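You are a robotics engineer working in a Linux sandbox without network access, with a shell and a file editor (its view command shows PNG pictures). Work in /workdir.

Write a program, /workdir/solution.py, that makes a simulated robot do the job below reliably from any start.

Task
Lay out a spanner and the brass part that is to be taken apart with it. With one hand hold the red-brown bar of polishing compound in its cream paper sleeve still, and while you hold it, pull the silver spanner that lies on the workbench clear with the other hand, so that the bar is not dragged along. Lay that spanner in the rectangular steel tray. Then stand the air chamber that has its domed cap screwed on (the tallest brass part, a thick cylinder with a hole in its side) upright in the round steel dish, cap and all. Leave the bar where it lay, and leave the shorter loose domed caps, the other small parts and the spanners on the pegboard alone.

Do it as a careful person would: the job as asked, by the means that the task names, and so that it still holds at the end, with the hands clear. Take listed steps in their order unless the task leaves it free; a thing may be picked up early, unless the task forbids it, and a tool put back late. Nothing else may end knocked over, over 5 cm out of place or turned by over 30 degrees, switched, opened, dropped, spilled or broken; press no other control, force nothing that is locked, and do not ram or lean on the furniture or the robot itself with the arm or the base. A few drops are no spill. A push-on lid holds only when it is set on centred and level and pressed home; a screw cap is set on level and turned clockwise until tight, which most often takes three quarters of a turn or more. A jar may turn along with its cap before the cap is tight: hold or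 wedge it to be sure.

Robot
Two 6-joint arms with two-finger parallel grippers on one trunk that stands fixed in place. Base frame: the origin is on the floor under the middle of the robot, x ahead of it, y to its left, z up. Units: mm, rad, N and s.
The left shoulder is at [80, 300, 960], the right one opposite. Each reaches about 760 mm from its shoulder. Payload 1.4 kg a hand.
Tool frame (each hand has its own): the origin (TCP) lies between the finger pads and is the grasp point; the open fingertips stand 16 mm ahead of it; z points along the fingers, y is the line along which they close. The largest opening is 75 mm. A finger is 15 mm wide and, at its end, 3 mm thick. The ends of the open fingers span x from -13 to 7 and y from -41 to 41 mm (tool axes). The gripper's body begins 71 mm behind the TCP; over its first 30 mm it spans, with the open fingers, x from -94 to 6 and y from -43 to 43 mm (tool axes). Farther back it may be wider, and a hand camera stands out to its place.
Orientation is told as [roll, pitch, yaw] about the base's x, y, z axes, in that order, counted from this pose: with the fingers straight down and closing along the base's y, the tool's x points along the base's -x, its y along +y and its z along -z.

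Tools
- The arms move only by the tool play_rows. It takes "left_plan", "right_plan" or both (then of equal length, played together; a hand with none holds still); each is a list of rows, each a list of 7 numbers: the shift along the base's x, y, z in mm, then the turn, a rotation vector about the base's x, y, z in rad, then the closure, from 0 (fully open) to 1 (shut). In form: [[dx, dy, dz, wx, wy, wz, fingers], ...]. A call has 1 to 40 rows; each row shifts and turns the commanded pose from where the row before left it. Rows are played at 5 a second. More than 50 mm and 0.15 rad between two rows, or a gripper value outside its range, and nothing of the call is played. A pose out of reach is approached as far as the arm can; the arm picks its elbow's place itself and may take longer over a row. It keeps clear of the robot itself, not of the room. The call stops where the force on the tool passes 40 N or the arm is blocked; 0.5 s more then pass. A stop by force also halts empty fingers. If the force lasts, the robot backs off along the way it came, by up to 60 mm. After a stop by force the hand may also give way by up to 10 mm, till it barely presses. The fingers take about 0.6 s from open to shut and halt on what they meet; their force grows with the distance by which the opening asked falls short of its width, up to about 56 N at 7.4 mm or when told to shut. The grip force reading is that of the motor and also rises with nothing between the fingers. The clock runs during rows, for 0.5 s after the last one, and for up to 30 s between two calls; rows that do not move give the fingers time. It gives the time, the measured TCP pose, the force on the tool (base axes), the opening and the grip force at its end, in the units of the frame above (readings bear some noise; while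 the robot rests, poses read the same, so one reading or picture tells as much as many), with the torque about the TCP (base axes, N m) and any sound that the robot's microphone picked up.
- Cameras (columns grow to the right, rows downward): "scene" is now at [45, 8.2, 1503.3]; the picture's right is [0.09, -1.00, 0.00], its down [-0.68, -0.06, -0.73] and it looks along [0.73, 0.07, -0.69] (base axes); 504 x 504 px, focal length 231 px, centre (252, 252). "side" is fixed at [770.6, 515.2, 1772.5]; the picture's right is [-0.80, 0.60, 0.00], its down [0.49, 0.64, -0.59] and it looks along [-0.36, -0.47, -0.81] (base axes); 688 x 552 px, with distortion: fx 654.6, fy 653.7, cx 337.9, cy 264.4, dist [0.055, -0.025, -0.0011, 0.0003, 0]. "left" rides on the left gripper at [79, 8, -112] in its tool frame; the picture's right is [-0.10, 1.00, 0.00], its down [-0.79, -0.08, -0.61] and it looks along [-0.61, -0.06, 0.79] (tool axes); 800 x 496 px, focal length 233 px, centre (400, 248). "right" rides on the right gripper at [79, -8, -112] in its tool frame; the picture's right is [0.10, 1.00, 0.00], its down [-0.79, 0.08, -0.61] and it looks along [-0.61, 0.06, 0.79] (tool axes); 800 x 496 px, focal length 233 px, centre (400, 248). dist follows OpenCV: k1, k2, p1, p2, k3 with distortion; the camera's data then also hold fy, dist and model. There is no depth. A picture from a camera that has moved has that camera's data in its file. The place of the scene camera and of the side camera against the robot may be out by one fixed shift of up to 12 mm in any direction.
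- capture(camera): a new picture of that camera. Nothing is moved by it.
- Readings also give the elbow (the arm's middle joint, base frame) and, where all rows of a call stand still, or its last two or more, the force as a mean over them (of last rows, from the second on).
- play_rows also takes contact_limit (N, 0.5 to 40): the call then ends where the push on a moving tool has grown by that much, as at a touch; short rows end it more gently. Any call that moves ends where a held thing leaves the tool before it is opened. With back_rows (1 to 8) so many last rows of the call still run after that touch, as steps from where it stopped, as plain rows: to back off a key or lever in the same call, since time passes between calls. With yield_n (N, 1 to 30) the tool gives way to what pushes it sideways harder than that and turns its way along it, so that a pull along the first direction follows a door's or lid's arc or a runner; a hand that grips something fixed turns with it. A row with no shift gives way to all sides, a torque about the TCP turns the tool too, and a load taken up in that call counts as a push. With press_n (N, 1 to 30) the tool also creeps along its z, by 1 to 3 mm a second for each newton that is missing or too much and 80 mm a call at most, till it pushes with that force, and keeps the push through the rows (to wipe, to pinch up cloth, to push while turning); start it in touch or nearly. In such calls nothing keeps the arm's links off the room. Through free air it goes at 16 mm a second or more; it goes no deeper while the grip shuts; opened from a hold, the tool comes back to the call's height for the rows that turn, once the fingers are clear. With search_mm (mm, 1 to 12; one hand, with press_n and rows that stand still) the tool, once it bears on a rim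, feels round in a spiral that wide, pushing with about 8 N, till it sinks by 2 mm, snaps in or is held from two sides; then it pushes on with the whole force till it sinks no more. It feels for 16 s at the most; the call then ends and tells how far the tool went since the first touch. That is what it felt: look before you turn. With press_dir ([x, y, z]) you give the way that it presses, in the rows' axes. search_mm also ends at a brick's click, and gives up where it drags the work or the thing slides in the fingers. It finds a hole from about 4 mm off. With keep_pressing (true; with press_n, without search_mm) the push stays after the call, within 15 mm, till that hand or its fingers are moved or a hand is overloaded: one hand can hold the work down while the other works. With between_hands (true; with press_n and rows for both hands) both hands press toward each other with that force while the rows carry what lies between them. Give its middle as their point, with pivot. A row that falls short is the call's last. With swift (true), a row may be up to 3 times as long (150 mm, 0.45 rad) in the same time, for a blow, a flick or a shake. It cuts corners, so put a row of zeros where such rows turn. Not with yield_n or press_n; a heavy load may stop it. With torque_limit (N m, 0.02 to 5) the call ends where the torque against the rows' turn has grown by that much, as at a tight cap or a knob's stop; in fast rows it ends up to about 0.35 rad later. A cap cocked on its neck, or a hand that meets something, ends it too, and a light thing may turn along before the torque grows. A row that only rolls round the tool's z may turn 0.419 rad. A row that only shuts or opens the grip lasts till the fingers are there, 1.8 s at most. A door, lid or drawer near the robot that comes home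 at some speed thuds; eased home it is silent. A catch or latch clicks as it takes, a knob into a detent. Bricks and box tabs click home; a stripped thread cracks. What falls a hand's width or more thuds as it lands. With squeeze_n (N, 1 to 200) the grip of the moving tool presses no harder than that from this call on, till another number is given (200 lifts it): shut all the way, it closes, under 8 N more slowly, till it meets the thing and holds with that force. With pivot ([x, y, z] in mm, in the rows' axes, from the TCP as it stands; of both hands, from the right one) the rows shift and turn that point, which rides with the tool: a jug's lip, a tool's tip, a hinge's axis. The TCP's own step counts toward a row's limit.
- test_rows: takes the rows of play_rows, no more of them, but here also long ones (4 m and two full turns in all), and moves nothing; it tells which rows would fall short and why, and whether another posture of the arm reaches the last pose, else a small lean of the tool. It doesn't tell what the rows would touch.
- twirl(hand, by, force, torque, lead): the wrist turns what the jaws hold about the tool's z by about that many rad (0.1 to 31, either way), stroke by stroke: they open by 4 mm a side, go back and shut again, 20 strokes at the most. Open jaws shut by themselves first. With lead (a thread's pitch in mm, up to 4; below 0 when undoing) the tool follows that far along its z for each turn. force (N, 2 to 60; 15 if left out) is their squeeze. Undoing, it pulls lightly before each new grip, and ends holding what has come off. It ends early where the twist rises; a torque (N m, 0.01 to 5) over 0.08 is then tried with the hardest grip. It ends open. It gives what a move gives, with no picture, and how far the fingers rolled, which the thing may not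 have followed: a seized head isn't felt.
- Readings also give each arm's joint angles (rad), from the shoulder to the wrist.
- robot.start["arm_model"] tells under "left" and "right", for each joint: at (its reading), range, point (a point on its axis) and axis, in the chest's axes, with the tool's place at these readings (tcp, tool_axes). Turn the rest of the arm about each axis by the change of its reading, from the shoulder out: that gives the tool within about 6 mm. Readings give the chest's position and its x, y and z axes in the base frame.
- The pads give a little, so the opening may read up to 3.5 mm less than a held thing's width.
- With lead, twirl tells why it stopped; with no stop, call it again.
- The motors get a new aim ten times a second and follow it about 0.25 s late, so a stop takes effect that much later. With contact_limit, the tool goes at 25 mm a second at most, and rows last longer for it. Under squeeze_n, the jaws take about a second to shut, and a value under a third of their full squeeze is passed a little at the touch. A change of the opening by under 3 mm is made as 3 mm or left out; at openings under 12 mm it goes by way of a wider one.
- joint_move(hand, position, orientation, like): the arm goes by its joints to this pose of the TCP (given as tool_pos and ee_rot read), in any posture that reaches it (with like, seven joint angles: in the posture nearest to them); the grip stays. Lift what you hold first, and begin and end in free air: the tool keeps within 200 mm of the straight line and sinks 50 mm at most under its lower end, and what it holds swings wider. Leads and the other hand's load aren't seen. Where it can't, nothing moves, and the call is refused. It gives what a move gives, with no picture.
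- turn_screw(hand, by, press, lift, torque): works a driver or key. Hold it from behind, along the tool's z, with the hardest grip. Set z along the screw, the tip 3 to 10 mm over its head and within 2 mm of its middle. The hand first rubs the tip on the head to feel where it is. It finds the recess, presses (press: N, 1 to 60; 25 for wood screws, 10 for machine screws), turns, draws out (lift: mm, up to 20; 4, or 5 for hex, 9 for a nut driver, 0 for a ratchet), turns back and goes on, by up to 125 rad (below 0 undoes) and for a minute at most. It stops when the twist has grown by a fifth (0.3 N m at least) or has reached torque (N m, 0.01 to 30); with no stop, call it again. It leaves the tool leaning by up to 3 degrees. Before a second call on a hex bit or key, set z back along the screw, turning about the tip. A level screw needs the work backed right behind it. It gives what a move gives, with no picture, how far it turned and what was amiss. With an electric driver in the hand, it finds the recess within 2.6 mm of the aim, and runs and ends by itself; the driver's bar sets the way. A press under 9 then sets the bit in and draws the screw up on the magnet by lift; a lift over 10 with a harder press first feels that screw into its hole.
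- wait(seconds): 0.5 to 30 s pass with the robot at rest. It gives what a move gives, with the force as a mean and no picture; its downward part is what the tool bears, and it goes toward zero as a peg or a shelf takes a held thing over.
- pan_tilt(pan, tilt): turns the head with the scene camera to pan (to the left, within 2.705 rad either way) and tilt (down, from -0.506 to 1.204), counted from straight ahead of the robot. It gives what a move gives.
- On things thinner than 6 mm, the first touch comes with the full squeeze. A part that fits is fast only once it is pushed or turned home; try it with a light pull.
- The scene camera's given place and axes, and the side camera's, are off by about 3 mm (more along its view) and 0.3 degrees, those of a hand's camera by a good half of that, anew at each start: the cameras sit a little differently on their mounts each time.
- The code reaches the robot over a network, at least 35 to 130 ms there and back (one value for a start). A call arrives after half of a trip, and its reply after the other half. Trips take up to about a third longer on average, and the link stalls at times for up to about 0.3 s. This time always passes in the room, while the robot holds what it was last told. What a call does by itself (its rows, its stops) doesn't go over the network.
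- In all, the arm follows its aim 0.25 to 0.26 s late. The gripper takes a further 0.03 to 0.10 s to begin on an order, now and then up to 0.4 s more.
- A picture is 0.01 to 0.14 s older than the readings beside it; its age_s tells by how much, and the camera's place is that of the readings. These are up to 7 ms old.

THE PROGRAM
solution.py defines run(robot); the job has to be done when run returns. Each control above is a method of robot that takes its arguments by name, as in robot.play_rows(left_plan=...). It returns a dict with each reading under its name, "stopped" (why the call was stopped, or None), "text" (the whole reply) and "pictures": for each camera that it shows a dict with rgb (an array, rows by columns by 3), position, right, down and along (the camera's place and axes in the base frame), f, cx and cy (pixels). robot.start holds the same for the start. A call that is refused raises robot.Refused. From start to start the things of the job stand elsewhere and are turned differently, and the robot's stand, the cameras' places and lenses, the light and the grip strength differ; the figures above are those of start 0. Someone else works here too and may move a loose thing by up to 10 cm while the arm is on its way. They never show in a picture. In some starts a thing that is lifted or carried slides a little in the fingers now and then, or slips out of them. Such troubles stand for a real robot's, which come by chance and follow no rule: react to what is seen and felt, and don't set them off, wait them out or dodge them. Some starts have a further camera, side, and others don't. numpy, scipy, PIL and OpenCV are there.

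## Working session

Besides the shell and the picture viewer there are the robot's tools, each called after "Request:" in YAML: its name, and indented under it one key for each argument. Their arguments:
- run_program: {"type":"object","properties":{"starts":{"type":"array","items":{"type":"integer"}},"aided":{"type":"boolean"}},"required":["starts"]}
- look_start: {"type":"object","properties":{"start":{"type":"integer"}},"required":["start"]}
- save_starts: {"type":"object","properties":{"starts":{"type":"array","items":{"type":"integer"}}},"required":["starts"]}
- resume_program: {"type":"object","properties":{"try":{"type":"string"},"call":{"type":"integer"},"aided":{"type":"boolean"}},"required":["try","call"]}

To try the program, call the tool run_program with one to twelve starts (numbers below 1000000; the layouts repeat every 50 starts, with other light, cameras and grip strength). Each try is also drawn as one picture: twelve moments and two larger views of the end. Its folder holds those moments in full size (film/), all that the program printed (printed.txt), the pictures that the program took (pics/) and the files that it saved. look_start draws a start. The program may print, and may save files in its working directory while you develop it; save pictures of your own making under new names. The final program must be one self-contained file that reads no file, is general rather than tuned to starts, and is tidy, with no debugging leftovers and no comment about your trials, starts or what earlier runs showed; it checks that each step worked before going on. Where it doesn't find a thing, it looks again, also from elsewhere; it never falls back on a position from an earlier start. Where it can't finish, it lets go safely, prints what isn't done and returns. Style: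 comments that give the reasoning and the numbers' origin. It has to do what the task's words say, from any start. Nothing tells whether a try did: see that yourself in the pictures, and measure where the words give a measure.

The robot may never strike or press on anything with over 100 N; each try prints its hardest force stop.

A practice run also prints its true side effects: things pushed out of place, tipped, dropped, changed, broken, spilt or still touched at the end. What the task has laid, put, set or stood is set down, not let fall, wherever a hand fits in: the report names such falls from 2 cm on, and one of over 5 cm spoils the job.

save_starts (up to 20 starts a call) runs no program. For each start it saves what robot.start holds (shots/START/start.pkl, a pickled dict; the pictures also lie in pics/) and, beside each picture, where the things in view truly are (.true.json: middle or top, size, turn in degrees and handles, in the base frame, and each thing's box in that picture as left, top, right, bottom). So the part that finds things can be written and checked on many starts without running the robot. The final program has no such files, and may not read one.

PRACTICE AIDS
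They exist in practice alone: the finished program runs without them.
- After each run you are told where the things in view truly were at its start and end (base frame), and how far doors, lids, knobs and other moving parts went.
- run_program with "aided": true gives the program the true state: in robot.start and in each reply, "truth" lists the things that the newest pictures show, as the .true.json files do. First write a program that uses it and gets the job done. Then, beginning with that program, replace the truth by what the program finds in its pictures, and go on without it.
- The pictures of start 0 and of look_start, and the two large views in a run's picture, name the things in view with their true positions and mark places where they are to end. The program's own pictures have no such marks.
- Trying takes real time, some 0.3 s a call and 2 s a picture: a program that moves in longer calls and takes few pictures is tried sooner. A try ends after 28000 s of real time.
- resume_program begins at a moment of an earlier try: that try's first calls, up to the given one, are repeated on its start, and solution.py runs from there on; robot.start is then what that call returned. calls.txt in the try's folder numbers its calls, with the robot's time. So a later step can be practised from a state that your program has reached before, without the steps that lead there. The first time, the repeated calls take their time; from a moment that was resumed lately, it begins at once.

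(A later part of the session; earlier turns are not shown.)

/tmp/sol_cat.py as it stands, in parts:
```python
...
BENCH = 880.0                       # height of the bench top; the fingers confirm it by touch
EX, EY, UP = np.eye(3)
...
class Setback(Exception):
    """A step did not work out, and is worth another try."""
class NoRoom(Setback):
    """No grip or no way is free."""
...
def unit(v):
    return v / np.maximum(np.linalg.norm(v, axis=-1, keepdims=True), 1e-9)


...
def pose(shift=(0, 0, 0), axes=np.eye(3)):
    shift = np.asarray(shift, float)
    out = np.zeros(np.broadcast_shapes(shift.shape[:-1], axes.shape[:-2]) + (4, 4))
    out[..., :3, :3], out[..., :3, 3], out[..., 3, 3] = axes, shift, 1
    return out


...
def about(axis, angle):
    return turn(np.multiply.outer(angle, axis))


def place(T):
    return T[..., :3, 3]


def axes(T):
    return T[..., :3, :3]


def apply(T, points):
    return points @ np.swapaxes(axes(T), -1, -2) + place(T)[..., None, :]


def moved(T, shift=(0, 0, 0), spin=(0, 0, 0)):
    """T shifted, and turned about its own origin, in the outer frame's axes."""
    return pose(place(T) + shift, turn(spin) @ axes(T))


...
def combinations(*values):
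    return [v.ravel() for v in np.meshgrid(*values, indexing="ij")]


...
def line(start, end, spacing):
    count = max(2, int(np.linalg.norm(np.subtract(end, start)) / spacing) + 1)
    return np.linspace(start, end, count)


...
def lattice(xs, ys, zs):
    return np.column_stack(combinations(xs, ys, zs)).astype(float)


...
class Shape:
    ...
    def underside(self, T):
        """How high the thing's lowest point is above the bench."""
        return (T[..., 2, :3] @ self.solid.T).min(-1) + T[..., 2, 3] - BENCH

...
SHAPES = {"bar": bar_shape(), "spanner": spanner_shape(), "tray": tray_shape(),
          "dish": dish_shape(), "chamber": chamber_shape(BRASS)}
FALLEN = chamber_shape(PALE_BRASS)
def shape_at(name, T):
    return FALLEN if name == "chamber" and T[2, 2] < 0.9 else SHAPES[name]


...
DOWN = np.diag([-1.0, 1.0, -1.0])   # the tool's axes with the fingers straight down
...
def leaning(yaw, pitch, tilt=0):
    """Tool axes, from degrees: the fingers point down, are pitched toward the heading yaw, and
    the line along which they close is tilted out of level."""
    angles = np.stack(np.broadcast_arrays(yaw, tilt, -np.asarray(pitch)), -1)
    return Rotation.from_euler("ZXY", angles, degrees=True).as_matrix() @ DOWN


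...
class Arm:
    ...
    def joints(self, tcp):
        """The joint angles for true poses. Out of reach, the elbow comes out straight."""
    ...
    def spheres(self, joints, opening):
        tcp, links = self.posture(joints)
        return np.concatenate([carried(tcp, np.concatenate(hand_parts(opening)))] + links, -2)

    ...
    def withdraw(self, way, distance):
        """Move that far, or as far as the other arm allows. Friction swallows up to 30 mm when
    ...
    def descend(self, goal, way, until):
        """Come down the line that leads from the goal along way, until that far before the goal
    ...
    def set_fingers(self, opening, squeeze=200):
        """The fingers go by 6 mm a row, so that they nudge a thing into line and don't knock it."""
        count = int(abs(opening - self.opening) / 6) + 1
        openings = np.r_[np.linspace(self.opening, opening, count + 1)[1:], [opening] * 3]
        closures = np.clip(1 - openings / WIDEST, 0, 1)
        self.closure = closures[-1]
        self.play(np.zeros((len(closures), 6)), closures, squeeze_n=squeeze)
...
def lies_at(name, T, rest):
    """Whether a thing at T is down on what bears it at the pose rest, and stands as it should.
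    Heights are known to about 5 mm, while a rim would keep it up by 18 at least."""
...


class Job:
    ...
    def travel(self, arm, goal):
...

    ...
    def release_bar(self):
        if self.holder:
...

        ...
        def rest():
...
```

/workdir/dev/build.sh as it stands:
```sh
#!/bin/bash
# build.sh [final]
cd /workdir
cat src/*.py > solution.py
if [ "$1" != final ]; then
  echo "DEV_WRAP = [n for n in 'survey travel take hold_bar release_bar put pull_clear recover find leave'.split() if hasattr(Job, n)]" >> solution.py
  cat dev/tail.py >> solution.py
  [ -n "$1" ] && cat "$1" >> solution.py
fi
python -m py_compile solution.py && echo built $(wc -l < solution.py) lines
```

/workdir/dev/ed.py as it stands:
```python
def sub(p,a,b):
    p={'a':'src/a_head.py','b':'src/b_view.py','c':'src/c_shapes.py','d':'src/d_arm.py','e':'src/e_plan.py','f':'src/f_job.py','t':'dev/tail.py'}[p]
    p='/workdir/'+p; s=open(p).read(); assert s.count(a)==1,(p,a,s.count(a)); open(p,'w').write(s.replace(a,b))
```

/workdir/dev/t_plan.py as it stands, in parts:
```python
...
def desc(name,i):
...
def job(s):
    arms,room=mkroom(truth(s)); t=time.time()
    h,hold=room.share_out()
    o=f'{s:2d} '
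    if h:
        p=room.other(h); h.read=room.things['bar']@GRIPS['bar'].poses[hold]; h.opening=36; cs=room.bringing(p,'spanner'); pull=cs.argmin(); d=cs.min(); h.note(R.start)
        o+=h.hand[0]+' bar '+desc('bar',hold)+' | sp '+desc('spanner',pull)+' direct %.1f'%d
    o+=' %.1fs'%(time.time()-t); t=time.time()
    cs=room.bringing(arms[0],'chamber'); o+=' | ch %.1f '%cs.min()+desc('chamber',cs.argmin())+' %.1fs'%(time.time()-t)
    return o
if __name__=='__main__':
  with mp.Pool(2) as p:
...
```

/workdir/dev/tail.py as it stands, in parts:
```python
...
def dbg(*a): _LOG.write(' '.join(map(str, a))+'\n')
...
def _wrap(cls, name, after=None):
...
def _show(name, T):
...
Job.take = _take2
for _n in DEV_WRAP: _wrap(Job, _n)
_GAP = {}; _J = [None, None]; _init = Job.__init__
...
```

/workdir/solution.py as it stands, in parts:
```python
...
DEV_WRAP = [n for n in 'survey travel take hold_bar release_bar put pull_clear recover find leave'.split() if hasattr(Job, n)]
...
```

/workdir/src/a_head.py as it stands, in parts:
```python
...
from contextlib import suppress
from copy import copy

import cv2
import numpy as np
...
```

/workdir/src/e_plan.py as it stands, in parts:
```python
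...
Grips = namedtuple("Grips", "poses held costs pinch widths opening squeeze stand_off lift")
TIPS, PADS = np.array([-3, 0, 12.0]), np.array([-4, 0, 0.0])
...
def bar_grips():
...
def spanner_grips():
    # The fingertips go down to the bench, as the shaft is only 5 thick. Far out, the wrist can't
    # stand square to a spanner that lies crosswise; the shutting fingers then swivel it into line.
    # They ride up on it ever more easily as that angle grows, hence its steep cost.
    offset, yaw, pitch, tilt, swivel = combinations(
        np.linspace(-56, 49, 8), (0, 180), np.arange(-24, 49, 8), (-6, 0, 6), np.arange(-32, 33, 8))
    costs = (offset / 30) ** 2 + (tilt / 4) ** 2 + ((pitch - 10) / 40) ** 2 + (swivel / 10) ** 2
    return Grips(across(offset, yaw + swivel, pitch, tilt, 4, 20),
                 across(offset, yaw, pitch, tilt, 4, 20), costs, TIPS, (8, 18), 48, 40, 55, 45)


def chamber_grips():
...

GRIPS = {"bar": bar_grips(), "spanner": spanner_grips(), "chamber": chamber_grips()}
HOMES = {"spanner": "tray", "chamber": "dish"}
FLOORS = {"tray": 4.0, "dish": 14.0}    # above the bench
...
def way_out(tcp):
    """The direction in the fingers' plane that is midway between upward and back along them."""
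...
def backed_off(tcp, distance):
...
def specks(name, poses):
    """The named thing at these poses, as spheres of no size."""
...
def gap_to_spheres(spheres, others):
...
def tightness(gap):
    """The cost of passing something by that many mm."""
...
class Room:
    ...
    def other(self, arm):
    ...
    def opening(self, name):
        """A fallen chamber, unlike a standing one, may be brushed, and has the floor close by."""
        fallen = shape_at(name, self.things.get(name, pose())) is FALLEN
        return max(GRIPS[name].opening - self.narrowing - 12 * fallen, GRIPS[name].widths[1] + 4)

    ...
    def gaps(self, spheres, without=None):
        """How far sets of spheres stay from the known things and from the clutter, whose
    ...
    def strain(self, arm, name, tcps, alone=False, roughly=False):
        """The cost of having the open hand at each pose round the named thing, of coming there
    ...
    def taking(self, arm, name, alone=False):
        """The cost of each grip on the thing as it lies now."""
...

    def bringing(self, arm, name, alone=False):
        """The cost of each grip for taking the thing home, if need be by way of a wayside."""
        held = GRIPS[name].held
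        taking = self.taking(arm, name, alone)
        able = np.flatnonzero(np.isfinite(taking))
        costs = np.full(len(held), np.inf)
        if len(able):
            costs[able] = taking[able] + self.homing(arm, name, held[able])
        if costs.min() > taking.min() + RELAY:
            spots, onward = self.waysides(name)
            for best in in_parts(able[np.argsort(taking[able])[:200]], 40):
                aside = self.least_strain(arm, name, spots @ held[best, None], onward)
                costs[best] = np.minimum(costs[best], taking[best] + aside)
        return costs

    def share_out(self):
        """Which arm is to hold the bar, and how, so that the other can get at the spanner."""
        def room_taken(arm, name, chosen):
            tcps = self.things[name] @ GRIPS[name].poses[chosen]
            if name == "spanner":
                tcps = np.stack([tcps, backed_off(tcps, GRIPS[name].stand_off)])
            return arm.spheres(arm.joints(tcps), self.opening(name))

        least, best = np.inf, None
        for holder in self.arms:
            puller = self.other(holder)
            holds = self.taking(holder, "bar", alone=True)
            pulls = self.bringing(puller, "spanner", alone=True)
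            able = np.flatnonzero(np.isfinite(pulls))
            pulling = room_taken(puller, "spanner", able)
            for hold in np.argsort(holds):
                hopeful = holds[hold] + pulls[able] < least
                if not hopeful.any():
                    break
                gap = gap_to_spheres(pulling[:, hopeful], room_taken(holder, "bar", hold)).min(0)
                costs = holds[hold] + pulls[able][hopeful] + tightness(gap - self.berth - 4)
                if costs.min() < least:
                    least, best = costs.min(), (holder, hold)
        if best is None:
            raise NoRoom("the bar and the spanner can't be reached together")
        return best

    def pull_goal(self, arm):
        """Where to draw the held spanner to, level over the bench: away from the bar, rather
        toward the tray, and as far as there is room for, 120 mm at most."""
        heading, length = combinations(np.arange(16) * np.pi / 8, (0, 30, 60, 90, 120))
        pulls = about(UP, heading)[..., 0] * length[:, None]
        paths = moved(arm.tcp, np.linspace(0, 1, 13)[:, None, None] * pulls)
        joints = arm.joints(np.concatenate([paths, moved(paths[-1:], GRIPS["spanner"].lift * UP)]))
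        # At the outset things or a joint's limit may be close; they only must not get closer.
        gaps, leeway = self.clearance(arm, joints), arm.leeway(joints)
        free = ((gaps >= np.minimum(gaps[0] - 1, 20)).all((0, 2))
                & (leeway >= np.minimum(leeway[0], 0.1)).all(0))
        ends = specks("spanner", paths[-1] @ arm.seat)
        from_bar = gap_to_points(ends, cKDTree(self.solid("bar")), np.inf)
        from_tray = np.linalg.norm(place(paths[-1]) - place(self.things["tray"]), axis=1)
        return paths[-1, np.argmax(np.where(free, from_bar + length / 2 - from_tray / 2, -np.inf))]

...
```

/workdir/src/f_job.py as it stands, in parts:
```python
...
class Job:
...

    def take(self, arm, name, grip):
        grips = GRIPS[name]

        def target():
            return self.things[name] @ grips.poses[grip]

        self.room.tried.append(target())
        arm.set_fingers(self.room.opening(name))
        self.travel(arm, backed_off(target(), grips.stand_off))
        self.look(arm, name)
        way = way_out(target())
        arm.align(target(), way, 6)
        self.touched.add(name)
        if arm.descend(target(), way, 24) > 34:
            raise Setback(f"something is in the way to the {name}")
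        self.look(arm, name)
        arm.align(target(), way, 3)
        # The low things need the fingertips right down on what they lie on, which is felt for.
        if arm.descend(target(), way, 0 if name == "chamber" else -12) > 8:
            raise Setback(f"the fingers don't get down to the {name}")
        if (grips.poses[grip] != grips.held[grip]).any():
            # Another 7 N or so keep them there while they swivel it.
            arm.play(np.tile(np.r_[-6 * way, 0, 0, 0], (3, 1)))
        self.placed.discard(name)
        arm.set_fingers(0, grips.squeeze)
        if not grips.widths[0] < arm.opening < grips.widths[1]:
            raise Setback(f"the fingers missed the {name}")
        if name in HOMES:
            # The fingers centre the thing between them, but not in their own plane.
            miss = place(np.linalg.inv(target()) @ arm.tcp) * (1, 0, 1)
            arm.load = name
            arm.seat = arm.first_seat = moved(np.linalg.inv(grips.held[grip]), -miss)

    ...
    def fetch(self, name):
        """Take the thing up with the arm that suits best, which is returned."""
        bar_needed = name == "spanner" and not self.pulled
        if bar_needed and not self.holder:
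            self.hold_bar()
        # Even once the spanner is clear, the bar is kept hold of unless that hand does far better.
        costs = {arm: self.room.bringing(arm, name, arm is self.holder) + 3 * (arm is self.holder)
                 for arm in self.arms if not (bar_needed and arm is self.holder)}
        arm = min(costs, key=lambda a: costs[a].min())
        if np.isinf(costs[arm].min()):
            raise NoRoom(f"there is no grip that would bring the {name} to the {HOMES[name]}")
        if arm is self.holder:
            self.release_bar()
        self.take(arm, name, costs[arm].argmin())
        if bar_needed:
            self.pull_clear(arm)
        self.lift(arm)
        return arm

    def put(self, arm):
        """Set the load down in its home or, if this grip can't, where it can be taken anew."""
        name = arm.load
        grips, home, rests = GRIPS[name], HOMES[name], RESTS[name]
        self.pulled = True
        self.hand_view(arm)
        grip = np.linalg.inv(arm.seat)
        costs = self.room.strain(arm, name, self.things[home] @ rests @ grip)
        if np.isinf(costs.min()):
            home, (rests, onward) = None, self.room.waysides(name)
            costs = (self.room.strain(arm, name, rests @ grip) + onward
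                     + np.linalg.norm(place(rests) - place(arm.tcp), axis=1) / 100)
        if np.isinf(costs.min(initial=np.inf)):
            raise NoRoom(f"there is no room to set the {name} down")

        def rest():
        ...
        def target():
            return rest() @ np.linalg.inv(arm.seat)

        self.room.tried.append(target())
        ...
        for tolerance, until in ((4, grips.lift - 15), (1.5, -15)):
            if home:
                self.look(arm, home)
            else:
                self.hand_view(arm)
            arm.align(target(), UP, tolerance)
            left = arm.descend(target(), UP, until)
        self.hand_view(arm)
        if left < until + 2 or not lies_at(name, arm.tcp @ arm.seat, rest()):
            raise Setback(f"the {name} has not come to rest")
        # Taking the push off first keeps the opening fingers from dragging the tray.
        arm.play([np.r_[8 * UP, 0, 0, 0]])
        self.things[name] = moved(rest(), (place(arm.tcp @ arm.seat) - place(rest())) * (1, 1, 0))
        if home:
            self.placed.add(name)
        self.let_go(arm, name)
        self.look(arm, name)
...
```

```bash
cd /workdir/dev; cp -r ../src /tmp/src_before_rake; cat > e_tmp.py <<'E'
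from ed import sub
sub('e', '''    # The fingertips go down to the bench, as the shaft is only 5 thick. Far out, the wrist can't
    # stand square to a spanner that lies crosswise; the shutting fingers then swivel it into line.
    # They ride up on it ever more easily as that angle grows, hence its steep cost.
''', '''    # The fingertips go down to the bench, as the shaft is only 5 thick. Where the wrist can't
    # stand quite square to the spanner, the shutting fingers swivel it into line. They ride up on
    # it ever more easily as that angle grows, hence its steep cost.
''')
sub('e', "+ (swivel / 10) ** 2", "+ (swivel / 8) ** 2")
sub('e', '''GRIPS = {"bar": bar_grips(), "spanner": spanner_grips(), "chamber": chamber_grips()}
''', '''def rake_strokes():
    """Far out, no wrist stands square to a spanner that lies crosswise. The shut fingers then go
    down beside it, 40 mm from its middle, and rake that end round.

    Returns their poses as grips, each one's stroke, and where that leaves the spanner.
    """
    end, side, yaw, pitch, tilt = combinations((1, -1), (1, -1), np.arange(0, 360, 15),
                                               np.arange(0, 49, 12), np.arange(-30, 31, 10))
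    tool = pose(axes=leaning(yaw, pitch, tilt))
    corners = apply(tool, lattice((-13, 7), (-3, 3), [16]))
    lowest = corners[np.arange(len(tool)), corners[..., 2].argmin(1)]
    poses = moved(tool, np.outer(40 * end, EX) + np.outer(23 * side, EY) - lowest)
    costs = 2 + (tilt / 40) ** 2 + ((pitch - 25) / 40) ** 2
    # The spanner bears on its two ends and so turns on the other one, 115 mm away; the stroke of
    # 70 mm spends 13 on coming up to it.
    pivots = pose(np.outer(-75 * end, EX))
    outcomes = moved(pivots, 0, np.outer(-np.arctan(57 / 115) * end * side, UP)) @ np.linalg.inv(pivots)
    return Grips(poses, poses, costs, TIPS, (0, 0), 0, 0, 55, 0), np.outer(-70 * side, EY), outcomes


GRIPS = {"bar": bar_grips(), "spanner": spanner_grips(), "chamber": chamber_grips()}
GRIPS["rake"], STROKES, RAKED = rake_strokes()
KINDS = {"spanner": ("spanner", "rake"), "chamber": ("chamber",)}     # of grips on each thing
''')
sub('e', '''    pivots = pose(np.outer(-75 * end, EX))
    outcomes = moved(pivots, 0, np.outer(-np.arctan(57 / 115) * end * side, UP)) @ np.linalg.inv(pivots)
''', '''    pivots = np.outer(-75 * end, EX)
    outcomes = pose(pivots, about(UP, -np.arctan(57 / 115) * end * side)) @ pose(-pivots)
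''')
sub('e', '''        fallen = shape_at(name, self.things.get(name, pose())) is FALLEN
''', '''        fallen = name in self.things and shape_at(name, self.things[name]) is FALLEN
''')
sub('e', '''    def bringing(self, arm, name, alone=False):
        """The cost of each grip for taking the thing home, if need be by way of a wayside."""
        held = GRIPS[name].held
''', '''    def sweep(self, kind):
        """The tool poses at which each grip of that kind begins and ends its work on the spanner."""
        poses = GRIPS[kind].poses
        return self.things["spanner"] @ np.stack([poses, moved(poses, STROKES * (kind == "rake"))])

    def raking(self, arm, alone):
        """The cost of each stroke, and of bringing the spanner home from where that leaves it."""
        costs = GRIPS["rake"].costs + self.strain(arm, "rake", self.sweep("rake"), alone).sum(0)
        if SHAPES["spanner"].underside(self.things["spanner"]) > 2:
            return costs + np.inf
        for outcome in np.unique(RAKED[np.isfinite(costs)], axis=0):
            later = copy(self)
            later.things = {**self.things, "spanner": self.things["spanner"] @ outcome}
            points = specks("spanner", later.things["spanner"])
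            gap = min(*self.gaps(points, "spanner"), points[:, 0].min() - self.front_edge)
            onward = tightness(gap - 10) + later.bringing(arm, "spanner", alone).min()
            costs[(RAKED == outcome).all((1, 2))] += onward
        return costs

    def bringing(self, arm, name, alone=False):
        """The cost of each grip for taking the thing home, if need be by way of a wayside."""
        if name == "rake":
            return self.raking(arm, alone)
        held = GRIPS[name].held
''')
sub('e', '''    def sweep(self, kind):
        """The tool poses at which each grip of that kind begins and ends its work on the spanner."""
        poses = GRIPS[kind].poses
        return self.things["spanner"] @ np.stack([poses, moved(poses, STROKES * (kind == "rake"))])
''', '''    def sweep(self, kind):
        """The tool's poses on the spanner for each grip of that kind; a stroke has two ends."""
        poses = GRIPS[kind].poses
        return self.things["spanner"] @ ([poses, moved(poses, STROKES)] if kind == "rake" else [poses])
''')
sub('e', '''        poses = GRIPS[kind].poses
        return self.things["spanner"] @ ([poses, moved(poses, STROKES)] if kind == "rake" else [poses])
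''', '''        shifts = (0, STROKES) if kind == "rake" else (0,)
        return self.things["spanner"] @ [moved(GRIPS[kind].poses, shift) for shift in shifts]
''')
old=open('../src/e_plan.py').read(); a=old.index('    def share_out(self):'); b=old.index('    def pull_goal(')
sub('e', old[a:b], '''    def choose(self, name, arms, holder):
        """The arm, the kind of grip and the grip that suit the thing best. An arm that is holding
        the bar gives that up only if it does far better."""
        least, best = np.inf, None
        for kind, arm in product(KINDS[name], arms):
            if GRIPS[kind].costs.min() < least:
                costs = self.bringing(arm, kind, arm is holder) + 3 * (arm is holder)
                if costs.min() < least:
                    least, best = costs.min(), (arm, kind, costs.argmin())
        if best is None:
            raise NoRoom(f"there is no grip that would bring the {name} to the {HOMES[name]}")
        return best

    def share_out(self):
        """Which arm is to hold the bar, and how, so that the other can get at the spanner."""
        def room_taken(arm, kind, tcps):
            return arm.spheres(arm.joints(tcps), self.opening(kind))

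        least, best = np.inf, None
        for kind, holder in product(KINDS["spanner"], self.arms):
            if GRIPS[kind].costs.min() > least:
                break
            puller = self.other(holder)
            holds = self.taking(holder, "bar", alone=True)
            pulls = self.bringing(puller, kind, alone=True)
            able = np.flatnonzero(np.isfinite(pulls))
            tcps = self.sweep(kind)[:, able]
            pulling = room_taken(puller, kind, np.r_[tcps, backed_off(tcps, GRIPS[kind].stand_off)])
            for hold in np.argsort(holds):
                hopeful = holds[hold] + pulls[able] < least
                if not hopeful.any():
                    break
                holding = room_taken(holder, "bar", self.things["bar"] @ GRIPS["bar"].poses[hold])
                gap = gap_to_spheres(pulling[:, hopeful], holding).min(0)
                costs = holds[hold] + pulls[able][hopeful] + tightness(gap - self.berth - 4)
                if costs.min() < least:
                    least, best = costs.min(), (holder, hold)
        if best is None:
            raise NoRoom("the bar and the spanner can't be reached together")
        return best

    def release_pose(self, arm):
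        """The tool's pose in the frame of its load's resting place. Fingertips that stand out
        under the load meet the floor first, and it then drops by those few mm."""
        grip = np.linalg.inv(arm.seat)
        half = self.opening(arm.load) / 2 + 3
        lowest = apply(grip, lattice((-13, 7), (-half, half), [16]))[:, 2].min()
        return moved(grip, max(-lowest - 3, 0) * UP)

''')
sub('a', "from copy import copy\n", "from copy import copy\nfrom itertools import product\n")

sub('f', '''    def take(self, arm, name, grip):
        grips = GRIPS[name]

        def target():
            return self.things[name] @ grips.poses[grip]

        self.room.tried.append(target())
        arm.set_fingers(self.room.opening(name))
        self.travel(arm, backed_off(target(), grips.stand_off))
''', '''    def approach(self, arm, name, kind, grip):
        """Bring the fingers to that grip on the thing, with two looks at it on the way."""
        def target():
            return self.things[name] @ GRIPS[kind].poses[grip]

        self.room.tried.append(target())
        arm.set_fingers(self.room.opening(kind))
        self.travel(arm, backed_off(target(), GRIPS[kind].stand_off))
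''')
sub('f', '''        if arm.descend(target(), way, 0 if name == "chamber" else -12) > 8:
            raise Setback(f"the fingers don't get down to the {name}")
        if (grips''', '''        # Under a spanner that lies on a rim there is nothing to feel, and heights are known to 5 mm.
        on_rim = place(self.things[name])[2] > BENCH + 8
        if arm.descend(target(), way, 0 if name == "chamber" else -5 if on_rim else -12) > 8:
            raise Setback(f"the fingers don't get down to the {name}")

    def rake(self, arm, grip):
        self.approach(arm, "spanner", "rake", grip)
        # The stroke leads a little downward, which keeps the fingertips on the bench.
        stroke = axes(self.things["spanner"]) @ STROKES[grip] - 4 * UP
        arm.withdraw(unit(stroke), np.linalg.norm(stroke))
        self.things["spanner"] = self.things["spanner"] @ RAKED[grip]
        arm.withdraw(UP, 30)

    def take(self, arm, name, grip):
        grips = GRIPS[name]
        self.approach(arm, name, name, grip)
        if (grips''')
sub('f', "np.r_[-6 * way, 0, 0, 0]", "np.r_[-6 * way_out(arm.tcp), 0, 0, 0]")
sub('f', "place(np.linalg.inv(target()) @ arm.tcp) * (1, 0, 1)", "place(np.linalg.inv(self.things[name] @ grips.poses[grip]) @ arm.tcp) * (1, 0, 1)")
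sub('f', '''        # Even once the spanner is clear, the bar is kept hold of unless that hand does far better.
        costs = {arm: self.room.bringing(arm, name, arm is self.holder) + 3 * (arm is self.holder)
                 for arm in self.arms if not (bar_needed and arm is self.holder)}
        arm = min(costs, key=lambda a: costs[a].min())
        if np.isinf(costs[arm].min()):
            raise NoRoom(f"there is no grip that would bring the {name} to the {HOMES[name]}")
        if arm is self.holder:
            self.release_bar()
        self.take(arm, name, costs[arm].argmin())
''', '''        arms = [self.room.other(self.holder)] if bar_needed else self.arms
        arm, kind, grip = self.room.choose(name, arms, self.holder)
        if arm is self.holder:
            self.release_bar()
        if kind == "rake":
            self.rake(arm, grip)
            raise Setback("the spanner first had to be raked within reach")
        self.take(arm, name, grip)
''')
sub('f', "        grip = np.linalg.inv(arm.seat)\n", "        grip = self.room.release_pose(arm)\n")
sub('f', "            return rest() @ np.linalg.inv(arm.seat)\n", "            return rest() @ self.room.release_pose(arm)\n")
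sub('f', "not lies_at(name, arm.tcp @ arm.seat, rest()):", "not lies_at(name, arm.tcp @ arm.seat, target() @ arm.seat):")
sub('t', "for _n in DEV_WRAP: _wrap(Job, _n)", '''_rake = Job.rake
def _rake2(job, arm, i):
    G = GRIPS['rake'].poses[i]; e = Rotation.from_matrix(axes(G)@DOWN).as_euler('ZXY', degrees=True); arm.target = 'spanner'
    dbg('  grip RAKE %s u%.0f v%.0f yaw%.0f tilt%.0f pitch%.0f' % (arm.hand, G[0, 3], G[1, 3], e[0], e[1], -e[2]))
    _rake(job, arm, i); dbg('  predicted', _show('spanner', job.things['spanner']))
Job.rake = _rake2
for _n in DEV_WRAP: _wrap(Job, _n)''')
E
python e_tmp.py; rm e_tmp.py; cd ..; dev/build.sh final; awk 'length>100' src/*.py
python - <<'E'
import re
s=open('/workdir/dev/t_plan.py').read()
s=s.replace("cs=room.bringing(p,'spanner'); pull=cs.argmin(); d=cs.min();","_,kind,pull=room.choose('spanner',[p],h); d=room.bringing(p,kind).min(); d0=room.bringing(p,'spanner').min();")
s=s.replace("' | sp '+desc('spanner',pull)+' direct %.1f'%d","' | %s '%kind[:4]+desc(kind,pull)+' %.1f (%.1f)'%(d,d0)")
s=s.replace("    cs=room.bringing(arms[0],'chamber')","    return o\n    cs=room.bringing(arms[0],'chamber')")
open('/workdir/dev/t_plan.py','w').write(s)
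E
export OMP_NUM_THREADS=1 OPENBLAS_NUM_THREADS=1; python dev/t_plan.py 2>&1 | grep -v ' 0\.[0-9] (' | cut -c1-112
```

```text
built 1745 lines
        # Under a spanner that lies on a rim there is nothing to feel, and heights are known to 5 mm.
 0 l bar u-48 z20 yaw  -0 t -6 p 40 | rake u 39 z17 yaw -90 t-10 p 36 4.8 (10.8) 2.3s
 5 l bar u 24 z17 yaw  -0 t  0 p 40 | span u-11 z17 yaw  -0 t  0 p 40 3.3 (3.3) 8.4s
 9 l bar u 48 z29 yaw 180 t 24 p-10 | span u  4 z17 yaw 180 t  0 p 40 1.0 (1.0) 3.7s
10 l bar u 24 z21 yaw  -0 t -6 p 20 | rake u 39 z17 yaw 105 t 20 p 36 5.7 (10.8) 3.8s
11 l bar u 48 z20 yaw 180 t -6 p 40 | span u  4 z17 yaw-172 t  0 p 40 2.2 (2.2) 10.9s
12 r bar u-48 z21 yaw  -0 t -6 p 30 | span u-11 z17 yaw  -0 t  0 p 32 7.1 (7.1) 10.0s
16 l bar u 48 z28 yaw  -0 t-24 p 40 | span u 19 z17 yaw 180 t  0 p 40 2.5 (2.5) 8.3s
17 r bar u  0 z17 yaw 180 t  0 p 40 | span u  4 z17 yaw 180 t  0 p 24 6.6 (6.6) 15.0s
22 l bar u 24 z17 yaw  -0 t  0 p 30 | span u 19 z17 yaw 180 t  0 p 40 2.6 (2.6) 2.3s
23 l bar u 48 z23 yaw   0 t-12 p 10 | rake u 40 z18 yaw -75 t-10 p 24 4.3 (9.6) 4.4s
25 l bar u  0 z17 yaw 180 t  0 p 10 | span u  4 z17 yaw  -0 t  0 p 40 1.7 (1.7) 1.4s
26 l bar u-24 z21 yaw   0 t  6 p 20 | rake u 38 z17 yaw  90 t 10 p 12 3.3 (3.9) 12.8s
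27 l bar u  0 z17 yaw  -0 t  0 p 20 | span u  4 z17 yaw 180 t  0 p 40 1.3 (1.3) 1.3s
```

```bash
cd /workdir && ls && ls dev runs && wc -l src/*.py solution.py && cat dev/build.sh
```

```text
__pycache__
dev
pics
runs
shots
solution.py
src
start0
dev:
__pycache__
a_.py
build.sh
cache
core.py
data.py
ed.py
fallen.py
fit_ch.py
fit_sp.py
held.py
kin.py
lg.sh
load.py
mem.py
mont.py
reg.py
replay.py
states.py
sum.sh
summ.py
surveys.py
t_109.py
t_22.py
t_53.py
t_58.py
t_all.py
t_bare.py
t_berth.py
t_bright.py
t_ch.py
t_change.py
t_clut.py
t_det.py
t_drop.py
t_fallen.py
t_fix.py
t_intray.py
t_intray2.py
t_look.py
t_look2.py
t_look3.py
t_path.py
t_path20.py
t_plan.py
t_reg.py
t_rim.py
t_seat.py
t_seat2.py
t_self.py
t_self2.py
t_stats.py
t_topple.py
t_touch.py
t_tray.py
t_tray2.py
tail.py
viz.py
vs.py
x_1.py
x_2.py
x_3.py
x_chamber.py
x_drop_common.py
x_moved.py
x_truth_chamber.py

runs:
003_start0
004_start0
005_start1
005_start13
005_start17
005_start2
005_start21
005_start4
005_start5
005_start8
006_start1
007_start1
008_start10
008_start13
008_start20
008_start25
008_start3
008_start6
009_start10
010_start10
011_start0
011_start10
011_start12
011_start13
011_start17
011_start23
012_start12
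013_start0
013_start10
013_start13
013_start17
013_start23
014_start51
014_start52
014_start54
014_start55
014_start57
014_start58
014_start59
014_start61
015_start58
016_start14
016_start15
016_start16
016_start52
016_start58
016_start59
017_start102
017_start109
017_start18
017_start53
017_start56
017_start66
018_start109
018_start13
018_start23
018_start51
018_start54
018_start56
019_start119
019_start120
019_start121
019_start122
019_start124
019_start125
020_start109
020_start19
020_start20
020_start21
020_start22
020_start53
021_start169
021_start170
021_start171
021_start172
021_start174
021_start175
022_start22
022_start24
022_start25
022_start26
022_start27
022_start28
023_start200
023_start201
023_start202
023_start212
023_start217
023_start29
024_start203
024_start204
024_start205
024_start206
024_start207
024_start208
025_start204
025_start209
025_start210
025_start211
025_start213
025_start214
   109 src/a_head.py
   243 src/b_view.py
   328 src/c_shapes.py
   212 src/d_arm.py
   409 src/e_plan.py
   444 src/f_job.py
  1745 solution.py
  3490 total
#!/bin/bash
# build.sh [final]
cd /workdir
cat src/*.py > solution.py
if [ "$1" != final ]; then
  echo "DEV_WRAP = [n for n in 'survey travel take hold_bar release_bar put pull_clear recover find leave'.split() if hasattr(Job, n)]" >> solution.py
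  cat dev/tail.py >> solution.py
  [ -n "$1" ] && cat "$1" >> solution.py
fi
python -m py_compile solution.py && echo built $(wc -l < solution.py) lines
```

```bash
cd /workdir && cat src/f_job.py
```

```text
# ---------------------------------------------------------------- the job

# From the lookouts, each of these scores lies between a thing's own and that of look-alikes.
SURE = {"bar": 0.3, "spanner": 0.27, "tray": 0.3, "dish": 0.2, "chamber": 0.13}
FAINT = 0.22        # close up, a thing's edges fit by 0.35 or more, and those of others by chance
TRIES = 12
# How far a held thing commonly sits from where it was aimed at: along its length, along the
# closing line, square to both, and askew about that last direction (rad).
SEAT_PLAY = {"spanner": np.array([10, 3, 1.5, 0.05]), "chamber": np.array([10, 2, 7, 0.02])}


def lies_at(name, T, rest):
    """Whether a thing at T is down on what bears it at the pose rest, and stands as it should.
    Heights are known to about 5 mm, while a rim would keep it up by 18 at least."""
    rise = apply(T, SHAPES[name].solid) - apply(rest, SHAPES[name].solid)
    return (rise[:, 2].max() < 10 and dot(T[2, :3], rest[2, :3]) > np.cos(0.2)
            and np.hypot(*(place(T) - place(rest))[:2]) < 30)


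class Job:
    def __init__(self, robot):
        self.robot = robot
        self.arms = [Arm(robot, hand) for hand in HANDS]
        self.room = Room(self.arms)
        self.things = self.room.things
        self.first_view = self.bench = None
        self.holder = None          # the arm that is holding the bar
        self.pulled = False         # whether the spanner has been pulled clear
        self.lost = set(SHAPES)     # what has to be found before the job can go on
        self.touched = set()        # what the fingers have been at, and may have upset
        self.placed = set()         # what has been set down in its home, not let fall into it

    # ------------------------------------------------------------ seeing

    def capture(self, camera):
        return View(self.robot.capture(camera=camera)["pictures"][camera])

    def hide_arms(self, view, own=None):
        for arm in self.arms:
            parts = [carried(arm.tcp, part) for part in hand_parts(arm.opening)]
            parts = parts[:3] if arm is own else parts + arm.posture(arm.joints(arm.tcp))[1]
            for spheres in parts:
                view.hide(spheres)

    def hide_nearer(self, view, name):
        """Leave out the parts of other things that may cover the named one, such as a rim."""
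        distances = {other: np.linalg.norm(self.room.solid(other) - place(view.camera), axis=1)
                     for other in self.things}
        for other in set(distances) - {name}:
            nearer = distances[other] < np.percentile(distances[name], 10)
            for sphere in swollen(self.room.solid(other)[nearer], 6):
                view.hide(sphere[None])

    def head_view(self):
        view = self.capture("scene")
        self.hide_arms(view)
        view.compare_with(self.first_view)
        self.bench.learn_ground(view)
        return view

    def hand_view(self, arm):
        """A picture by the hand's camera, which also shows where the hand and its load are."""
        view = self.capture(arm.hand)
        mount = np.linalg.inv(arm.read) @ view.camera
        view.camera = arm.tcp @ mount
        if arm.load:
            self.measure_seat(arm, view)
            view.hide(swollen(self.room.solid(arm.load), 0))
        self.hide_arms(view, arm)
        # A right match correlates by 0.45 to 0.9. Without one, the last correction stands.
        for guess in (np.zeros(6), None) if arm.spin.any() else (None,):
            fix, match = self.bench.register(view, place(arm.tcp), guess)
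            if match > 0.4:
                arm.is_truly_at(moved(arm.tcp, fix[:3], fix[3:]))
            view.camera = arm.tcp @ mount
            if match > 0.4:
                break
        self.bench.learn_ground(view)
        return view

    def measure_seat(self, arm, view):
        """Find how the load sits in the fingers, where it may have slid or swung."""
        # The fingers cover the spanner's far end, but the chamber shows well against them.
        for part in hand_parts(arm.opening)[2 * (arm.load == "chamber"):3]:
            view.hide(carried(arm.tcp, part))
        self.hide_nearer(view, arm.load)
        shape, pinch, play = SHAPES[arm.load], GRIPS[arm.load].pinch, SEAT_PLAY[arm.load]
        along = axes(arm.first_seat) @ shape.lengthwise
        directions = np.array([along, EY, np.cross(along, EY)])
        last_along = axes(arm.seat) @ shape.lengthwise
        last_swing = np.arctan2(np.cross(along, last_along)[1], dot(along, last_along))

        def seats(rows):
            turned = pose(pinch, about(EY, rows[:, 4]) @ about(directions[2], rows[:, 3]))
            return turned @ pose(rows[:, :3] @ directions - pinch) @ arm.first_seat

        def merit(rows, slack):
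            # A swing toward the camera barely shows, so it is believed only on good evidence.
            # Seen end on, a shape would fit any one sharp edge, so swings end at 0.55 rad.
            doubt = (0.02 * abs(rows[:, :4] / play).sum(1) + (abs(rows[:, 4]) > 0.55)
                     + np.minimum(abs(rows[:, 4] - last_swing) / 2, 0.1))
            return likeness(shape, [view], arm.tcp @ seats(rows), slack) - doubt

        # Glints run along both things and make false peaks, so several are climbed.
        slides = np.transpose(combinations(np.arange(-36, 37, 2), [0], [0], [0],
                                           np.linspace(-0.51, 0.51, 35)))
        peaks = []
        for deep, askew in ((0, 0), (1, 0), (-1, 0), (2, 0), (-2, 0), (0, 1.5), (0, -1.5)):
            rows = slides + np.r_[(0, 0, deep, askew) * play, 0]
            peaks.append(climb(merit, rows[merit(rows, 1.5).argmax()],
                               np.diag([1.5, 1, 1.5, 0.025, 0.025]), (1.5, 0.8, 0.3)))
        seat = seats(np.array(peaks))[merit(np.array(peaks), 0.3).argmax()]
        if likeness(shape, [view], (arm.tcp @ seat)[None], 0.3)[0] > FAINT:
            arm.seat = seat

    def may_be_anywhere(self, name):
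        """What the fingers have been at may have been dropped or upset."""
        return name in self.touched and name in HOMES

    def search_for(self, name, views, about_there, reach):
        shape = shape_at(name, about_there)
        if self.may_be_anywhere(name):
            shape = shape.dropped_on(self.room.relief(name))
        return search(shape, views, about_there, reach)

    def look(self, arm, name):
        """Find the named thing anew from close by. It is a setback if it isn't where it was."""
        view, before = self.hand_view(arm), self.things[name]
        shape = shape_at(name, before)
        self.hide_nearer(view, name)
        if sample(view.free, view.project(apply(before, shape.points))).mean() < 0.4:
            return

        def credit(sighting):
            # Close up, steel mirrors the dark gripper, so colours count for less than edges.
            return sighting.edges + sighting.score / 2

        # Someone may have moved the thing by 100 mm. Rims look too much like a fallen chamber for
        # that to be sought so far.
        reach = (15, 15) if shape is FALLEN else (100, 100)
        found = polish(shape, [view], before, doubt=0.005)
        rival = max(self.search_for(name, [view], before, reach), key=credit)
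        if credit(rival) > 1.2 * credit(found):
            found = rival
        if found.edges < FAINT:
            self.lost.add(name)
            raise Setback(f"the {name} isn't where it was")
        self.things[name] = found.pose
        shift, spin = apart(before, found.pose)
        if shift > 20 or spin > 0.2:
            raise Setback(f"the {name} has moved")

    def spot(self, name, views):
        """Note where the views show the named thing, if they do."""
        def credit(sighting):
            off = {other: apart(T, sighting.pose)[0] for other, T in self.things.items()}
            # The tray could pass for the dish, but their middles can't be closer than 130 mm.
            if name == "dish" and off.get("tray", np.inf) < 100:
                return 0
            # The known place has the benefit of the doubt, and only the fingers send things far.
            shift = off.get(name, 0)
            return sighting.score * (1.15 if shift < 8 and name in off else
                                     1 if shift < 130 or self.may_be_anywhere(name) else 0.6)

        middle, before = pose((530, 0, BENCH)), self.things.get(name)
        ways_up = middle @ WAYS_UP.get(name in self.touched and name, [pose()])
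        found = [] if before is None else [polish(shape_at(name, before), views, before)]
        for first in range(len(views) if name in self.lost else 1):
            for way_up in ways_up:
                found += self.search_for(name, views[first:] + views[:first], way_up, (220, 600))
            # A bare pass is accepted only once every view has had its say.
            best = max(found, key=credit)
            if credit(best) > SURE[name] * (1 if first == len(views) - 1 else 1.5):
                self.things[name] = best.pose
                self.lost.discard(name)
                return

    def find(self, views=()):
        """Find all things anew from the lookouts, and look from further in and further out while
        one is lost. An arm that holds something stays where it is."""
        views = list(views)
        in_hand = {arm.load for arm in self.arms} | {self.holder and "bar"}
        self.lost -= in_hand
        sought = [name for name in SHAPES if name not in in_hand | (self.placed - self.lost)]
        for distance in (300, 140, 480):
            lookers = [arm for arm in self.arms if arm is not self.holder]
            for arm in lookers:
                if not arm.load:
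                    self.travel(arm, self.lookout(arm, distance))
            views = (views or [self.head_view()]) + [self.hand_view(arm) for arm in lookers]
            for name in sought:
                self.spot(name, views)
            sought = [name for name in sought if name in self.lost]
            if not sought:
                return views
        raise NoRoom(f"the {sought[0]} is nowhere to be seen")

    def survey(self):
        """Map the bench with the arms out of the way, and find all that is on it."""
        for arm in self.arms:
            # The hands may start as low as the bench top, just before its edge.
            arm.line_to(moved(arm.tcp, (1015 - place(arm.tcp)[2]) * UP), 40)
            aside = pose((190, 570 * arm.side, 1040), leaning(65 * arm.side, 12))
            ends = arm.joints(np.array([arm.tcp, aside]))
            arm.follow(arm.posture(np.linspace(*ends, 300))[0], 40)
        self.robot.pan_tilt(pan=0, tilt=0.45)
        self.first_view = self.capture("scene")
        self.bench = BenchMap(self.first_view)
        views = self.find([self.first_view])
        known = [self.room.solid(name) for name in SHAPES]
        self.room.clutter = cKDTree(self.bench.clutter(views, known))
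        self.room.front_edge = np.percentile(self.bench.cells[self.bench.bare][:, 0], 0.5)
        for name in HOMES:
            # A thing that falls back onto its own place leaves the picture much as it was.
            self.first_view.hide(swollen(self.room.solid(name), 0))

    def is_home(self, name):
        return name in self.placed and lies_at(name, self.things[name], self.room.rests(name)[0])

    # ------------------------------------------------------------ moving

    @staticmethod
    def lookout(arm, distance=300):
        """High enough to be clear of everything; the camera then sees most of the bench."""
        return pose((430, distance * arm.side, 1100), leaning(0, 28))

    def travel(self, arm, goal):
        shift, spin = apart(arm.tcp, goal)
        if shift > 20 or spin > 0.1:
            arm.follow(self.room.path(arm, goal), 22 if arm.load else 32)

    # ------------------------------------------------------------ handling

    def approach(self, arm, name, kind, grip):
        """Bring the fingers to that grip on the thing, with two looks at it on the way."""
        def target():
            return self.things[name] @ GRIPS[kind].poses[grip]

        self.room.tried.append(target())
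        arm.set_fingers(self.room.opening(kind))
        self.travel(arm, backed_off(target(), GRIPS[kind].stand_off))
        self.look(arm, name)
        way = way_out(target())
        arm.align(target(), way, 6)
        self.touched.add(name)
        if arm.descend(target(), way, 24) > 34:
            raise Setback(f"something is in the way to the {name}")
        self.look(arm, name)
        arm.align(target(), way, 3)
        # The low things need the fingertips right down on what they lie on, which is felt for.
        # Under a spanner that lies on a rim there is nothing to feel, and heights are known to 5 mm.
        on_rim = place(self.things[name])[2] > BENCH + 8
        if arm.descend(target(), way, 0 if name == "chamber" else -5 if on_rim else -12) > 8:
            raise Setback(f"the fingers don't get down to the {name}")

    def rake(self, arm, grip):
        self.approach(arm, "spanner", "rake", grip)
        # The stroke leads a little downward, which keeps the fingertips on the bench.
        stroke = axes(self.things["spanner"]) @ STROKES[grip] - 4 * UP
        arm.withdraw(unit(stroke), np.linalg.norm(stroke))
        self.things["spanner"] = self.things["spanner"] @ RAKED[grip]
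        arm.withdraw(UP, 30)

    def take(self, arm, name, grip):
        grips = GRIPS[name]
        self.approach(arm, name, name, grip)
        if (grips.poses[grip] != grips.held[grip]).any():
            # Another 7 N or so keep them there while they swivel it.
            arm.play(np.tile(np.r_[-6 * way_out(arm.tcp), 0, 0, 0], (3, 1)))
        self.placed.discard(name)
        arm.set_fingers(0, grips.squeeze)
        if not grips.widths[0] < arm.opening < grips.widths[1]:
            raise Setback(f"the fingers missed the {name}")
        if name in HOMES:
            # The fingers centre the thing between them, but not in their own plane.
            miss = place(np.linalg.inv(self.things[name] @ grips.poses[grip]) @ arm.tcp) * (1, 0, 1)
            arm.load = name
            arm.seat = arm.first_seat = moved(np.linalg.inv(grips.held[grip]), -miss)

    def let_go(self, arm, name):
        arm.load = None
        arm.set_fingers(max(self.room.opening(name), arm.opening))
        arm.withdraw(way_out(arm.tcp), GRIPS[name].stand_off)

    def get_clear(self, arm, name):
        """Lower any load until something bears it, and open and raise a hand that is low down."""
        if arm.load:
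            arm.descend(moved(arm.tcp, -300 * UP), UP, 0)
        if arm.load or place(arm.tcp)[2] < BENCH + 110:
            self.let_go(arm, arm.load or name)

    def hold_bar(self):
        holder, grip = self.room.share_out()
        self.take(holder, "bar", grip)
        self.holder = holder

    def bar_is_held(self):
        if self.holder:
            self.holder.note(self.robot.wait(seconds=0.5))
        return self.holder and self.holder.opening > GRIPS["bar"].widths[0]

    def release_bar(self):
        if self.holder:
            holder, self.holder = self.holder, None
            self.let_go(holder, "bar")
            self.travel(holder, self.lookout(holder))

    def pull_clear(self, arm):
        """Draw the spanner away from the bar with the fingertips just off the bench."""
        if not self.bar_is_held():
            self.let_go(arm, "spanner")
            raise Setback("the bar is no longer held")
        arm.withdraw(UP, 12)
        arm.line_to(self.room.pull_goal(arm), 12)

    def lift(self, arm):
        """Raise the load to the height at which it is carried, just over the rims."""
        arm.withdraw(UP, GRIPS[arm.load].lift - SHAPES[arm.load].underside(arm.tcp @ arm.seat))

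    def fetch(self, name):
        """Take the thing up with the arm that suits best, which is returned."""
        bar_needed = name == "spanner" and not self.pulled
        if bar_needed and not self.holder:
            self.hold_bar()
        arms = [self.room.other(self.holder)] if bar_needed else self.arms
        arm, kind, grip = self.room.choose(name, arms, self.holder)
        if arm is self.holder:
            self.release_bar()
        if kind == "rake":
            self.rake(arm, grip)
            raise Setback("the spanner first had to be raked within reach")
        self.take(arm, name, grip)
        if bar_needed:
            self.pull_clear(arm)
        self.lift(arm)
        return arm

    def put(self, arm):
        """Set the load down in its home or, if this grip can't, where it can be taken anew."""
        name = arm.load
        grips, home, rests = GRIPS[name], HOMES[name], RESTS[name]
        self.pulled = True
        self.hand_view(arm)
        grip = self.room.release_pose(arm)
        costs = self.room.strain(arm, name, self.things[home] @ rests @ grip)
        if np.isinf(costs.min()):
            home, (rests, onward) = None, self.room.waysides(name)
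            costs = (self.room.strain(arm, name, rests @ grip) + onward
                     + np.linalg.norm(place(rests) - place(arm.tcp), axis=1) / 100)
        if np.isinf(costs.min(initial=np.inf)):
            raise NoRoom(f"there is no room to set the {name} down")

        def rest():
            return self.things.get(home, pose()) @ rests[costs.argmin()]

        def target():
            return rest() @ self.room.release_pose(arm)

        self.room.tried.append(target())
        self.travel(arm, moved(target(), (grips.lift + 5) * UP))
        for tolerance, until in ((4, grips.lift - 15), (1.5, -15)):
            if home:
                self.look(arm, home)
            else:
                self.hand_view(arm)
            arm.align(target(), UP, tolerance)
            left = arm.descend(target(), UP, until)
        self.hand_view(arm)
        if left < until + 2 or not lies_at(name, arm.tcp @ arm.seat, target() @ arm.seat):
            raise Setback(f"the {name} has not come to rest")
        # Taking the push off first keeps the opening fingers from dragging the tray.
        arm.play([np.r_[8 * UP, 0, 0, 0]])
        self.things[name] = moved(rest(), (place(arm.tcp @ arm.seat) - place(rest())) * (1, 1, 0))
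        if home:
            self.placed.add(name)
        self.let_go(arm, name)
        self.look(arm, name)
        self.travel(arm, self.lookout(arm))

    # ------------------------------------------------------------ the course of the job

    def recover(self, name, setback):
        """Get the hands clear of the bench, and take stock anew."""
        no_room, crowded = isinstance(setback, NoRoom), isinstance(setback, Crowded)
        for arm in self.arms:
            # A grip is given up if no room is found even with the fingers at their narrowest.
            if arm.load and not (no_room and self.room.narrowing > 24):
                self.lift(arm)
            elif arm is not self.holder:
                self.get_clear(arm, name)
        self.room.berth = max(self.room.berth + 8 * crowded - 4 * no_room, 15)
        self.room.narrowing += 12 * no_room
        if no_room or (crowded and self.pulled) or not self.bar_is_held():
            self.release_bar()
        self.lost.add(name)
        self.find()

    def bring_home(self, name):
        setback, self.room.narrowing = None, 0
        for _ in range(TRIES):
            try:
                if setback:
                    self.recover(name, setback)
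                    setback = None
                if not self.is_home(name):
                    self.put(next((a for a in self.arms if a.load), None) or self.fetch(name))
                if self.is_home(name):
                    self.release_bar()
                    return
            except Setback as trouble:
                print(f"Trying again: {trouble}.")
                setback = trouble.with_traceback(None)      # the traceback would pin its pictures
        raise GiveUp(setback or f"the {name} doesn't stay as it is put")

    def leave(self):
        """Let go of whatever is still held, once something bears it, and get the hands clear."""
        regardless = suppress(Setback, self.robot.Refused)
        for arm in self.arms:
            with regardless:
                self.get_clear(arm, "bar")
            with regardless:
                # A stop on the way down means that the load is borne, too.
                if arm.load:
                    self.let_go(arm, arm.load)
            with regardless:
                self.travel(arm, self.lookout(arm))


def run(robot):
    job = Job(robot)
    try:
        job.survey()
        job.bring_home("spanner")
        with suppress(Setback):
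            job.find()
        job.bring_home("chamber")
        print("Done: the spanner lies in the tray and the chamber stands in the dish.")
    except (Setback, GiveUp, robot.Refused) as reason:
        job.leave()
        undone = [f"the {name} is not in the {home}"
                  for name, home in HOMES.items() if not job.is_home(name)]
        print(f"Not done, as {reason}: {' and '.join(undone)}.")
```

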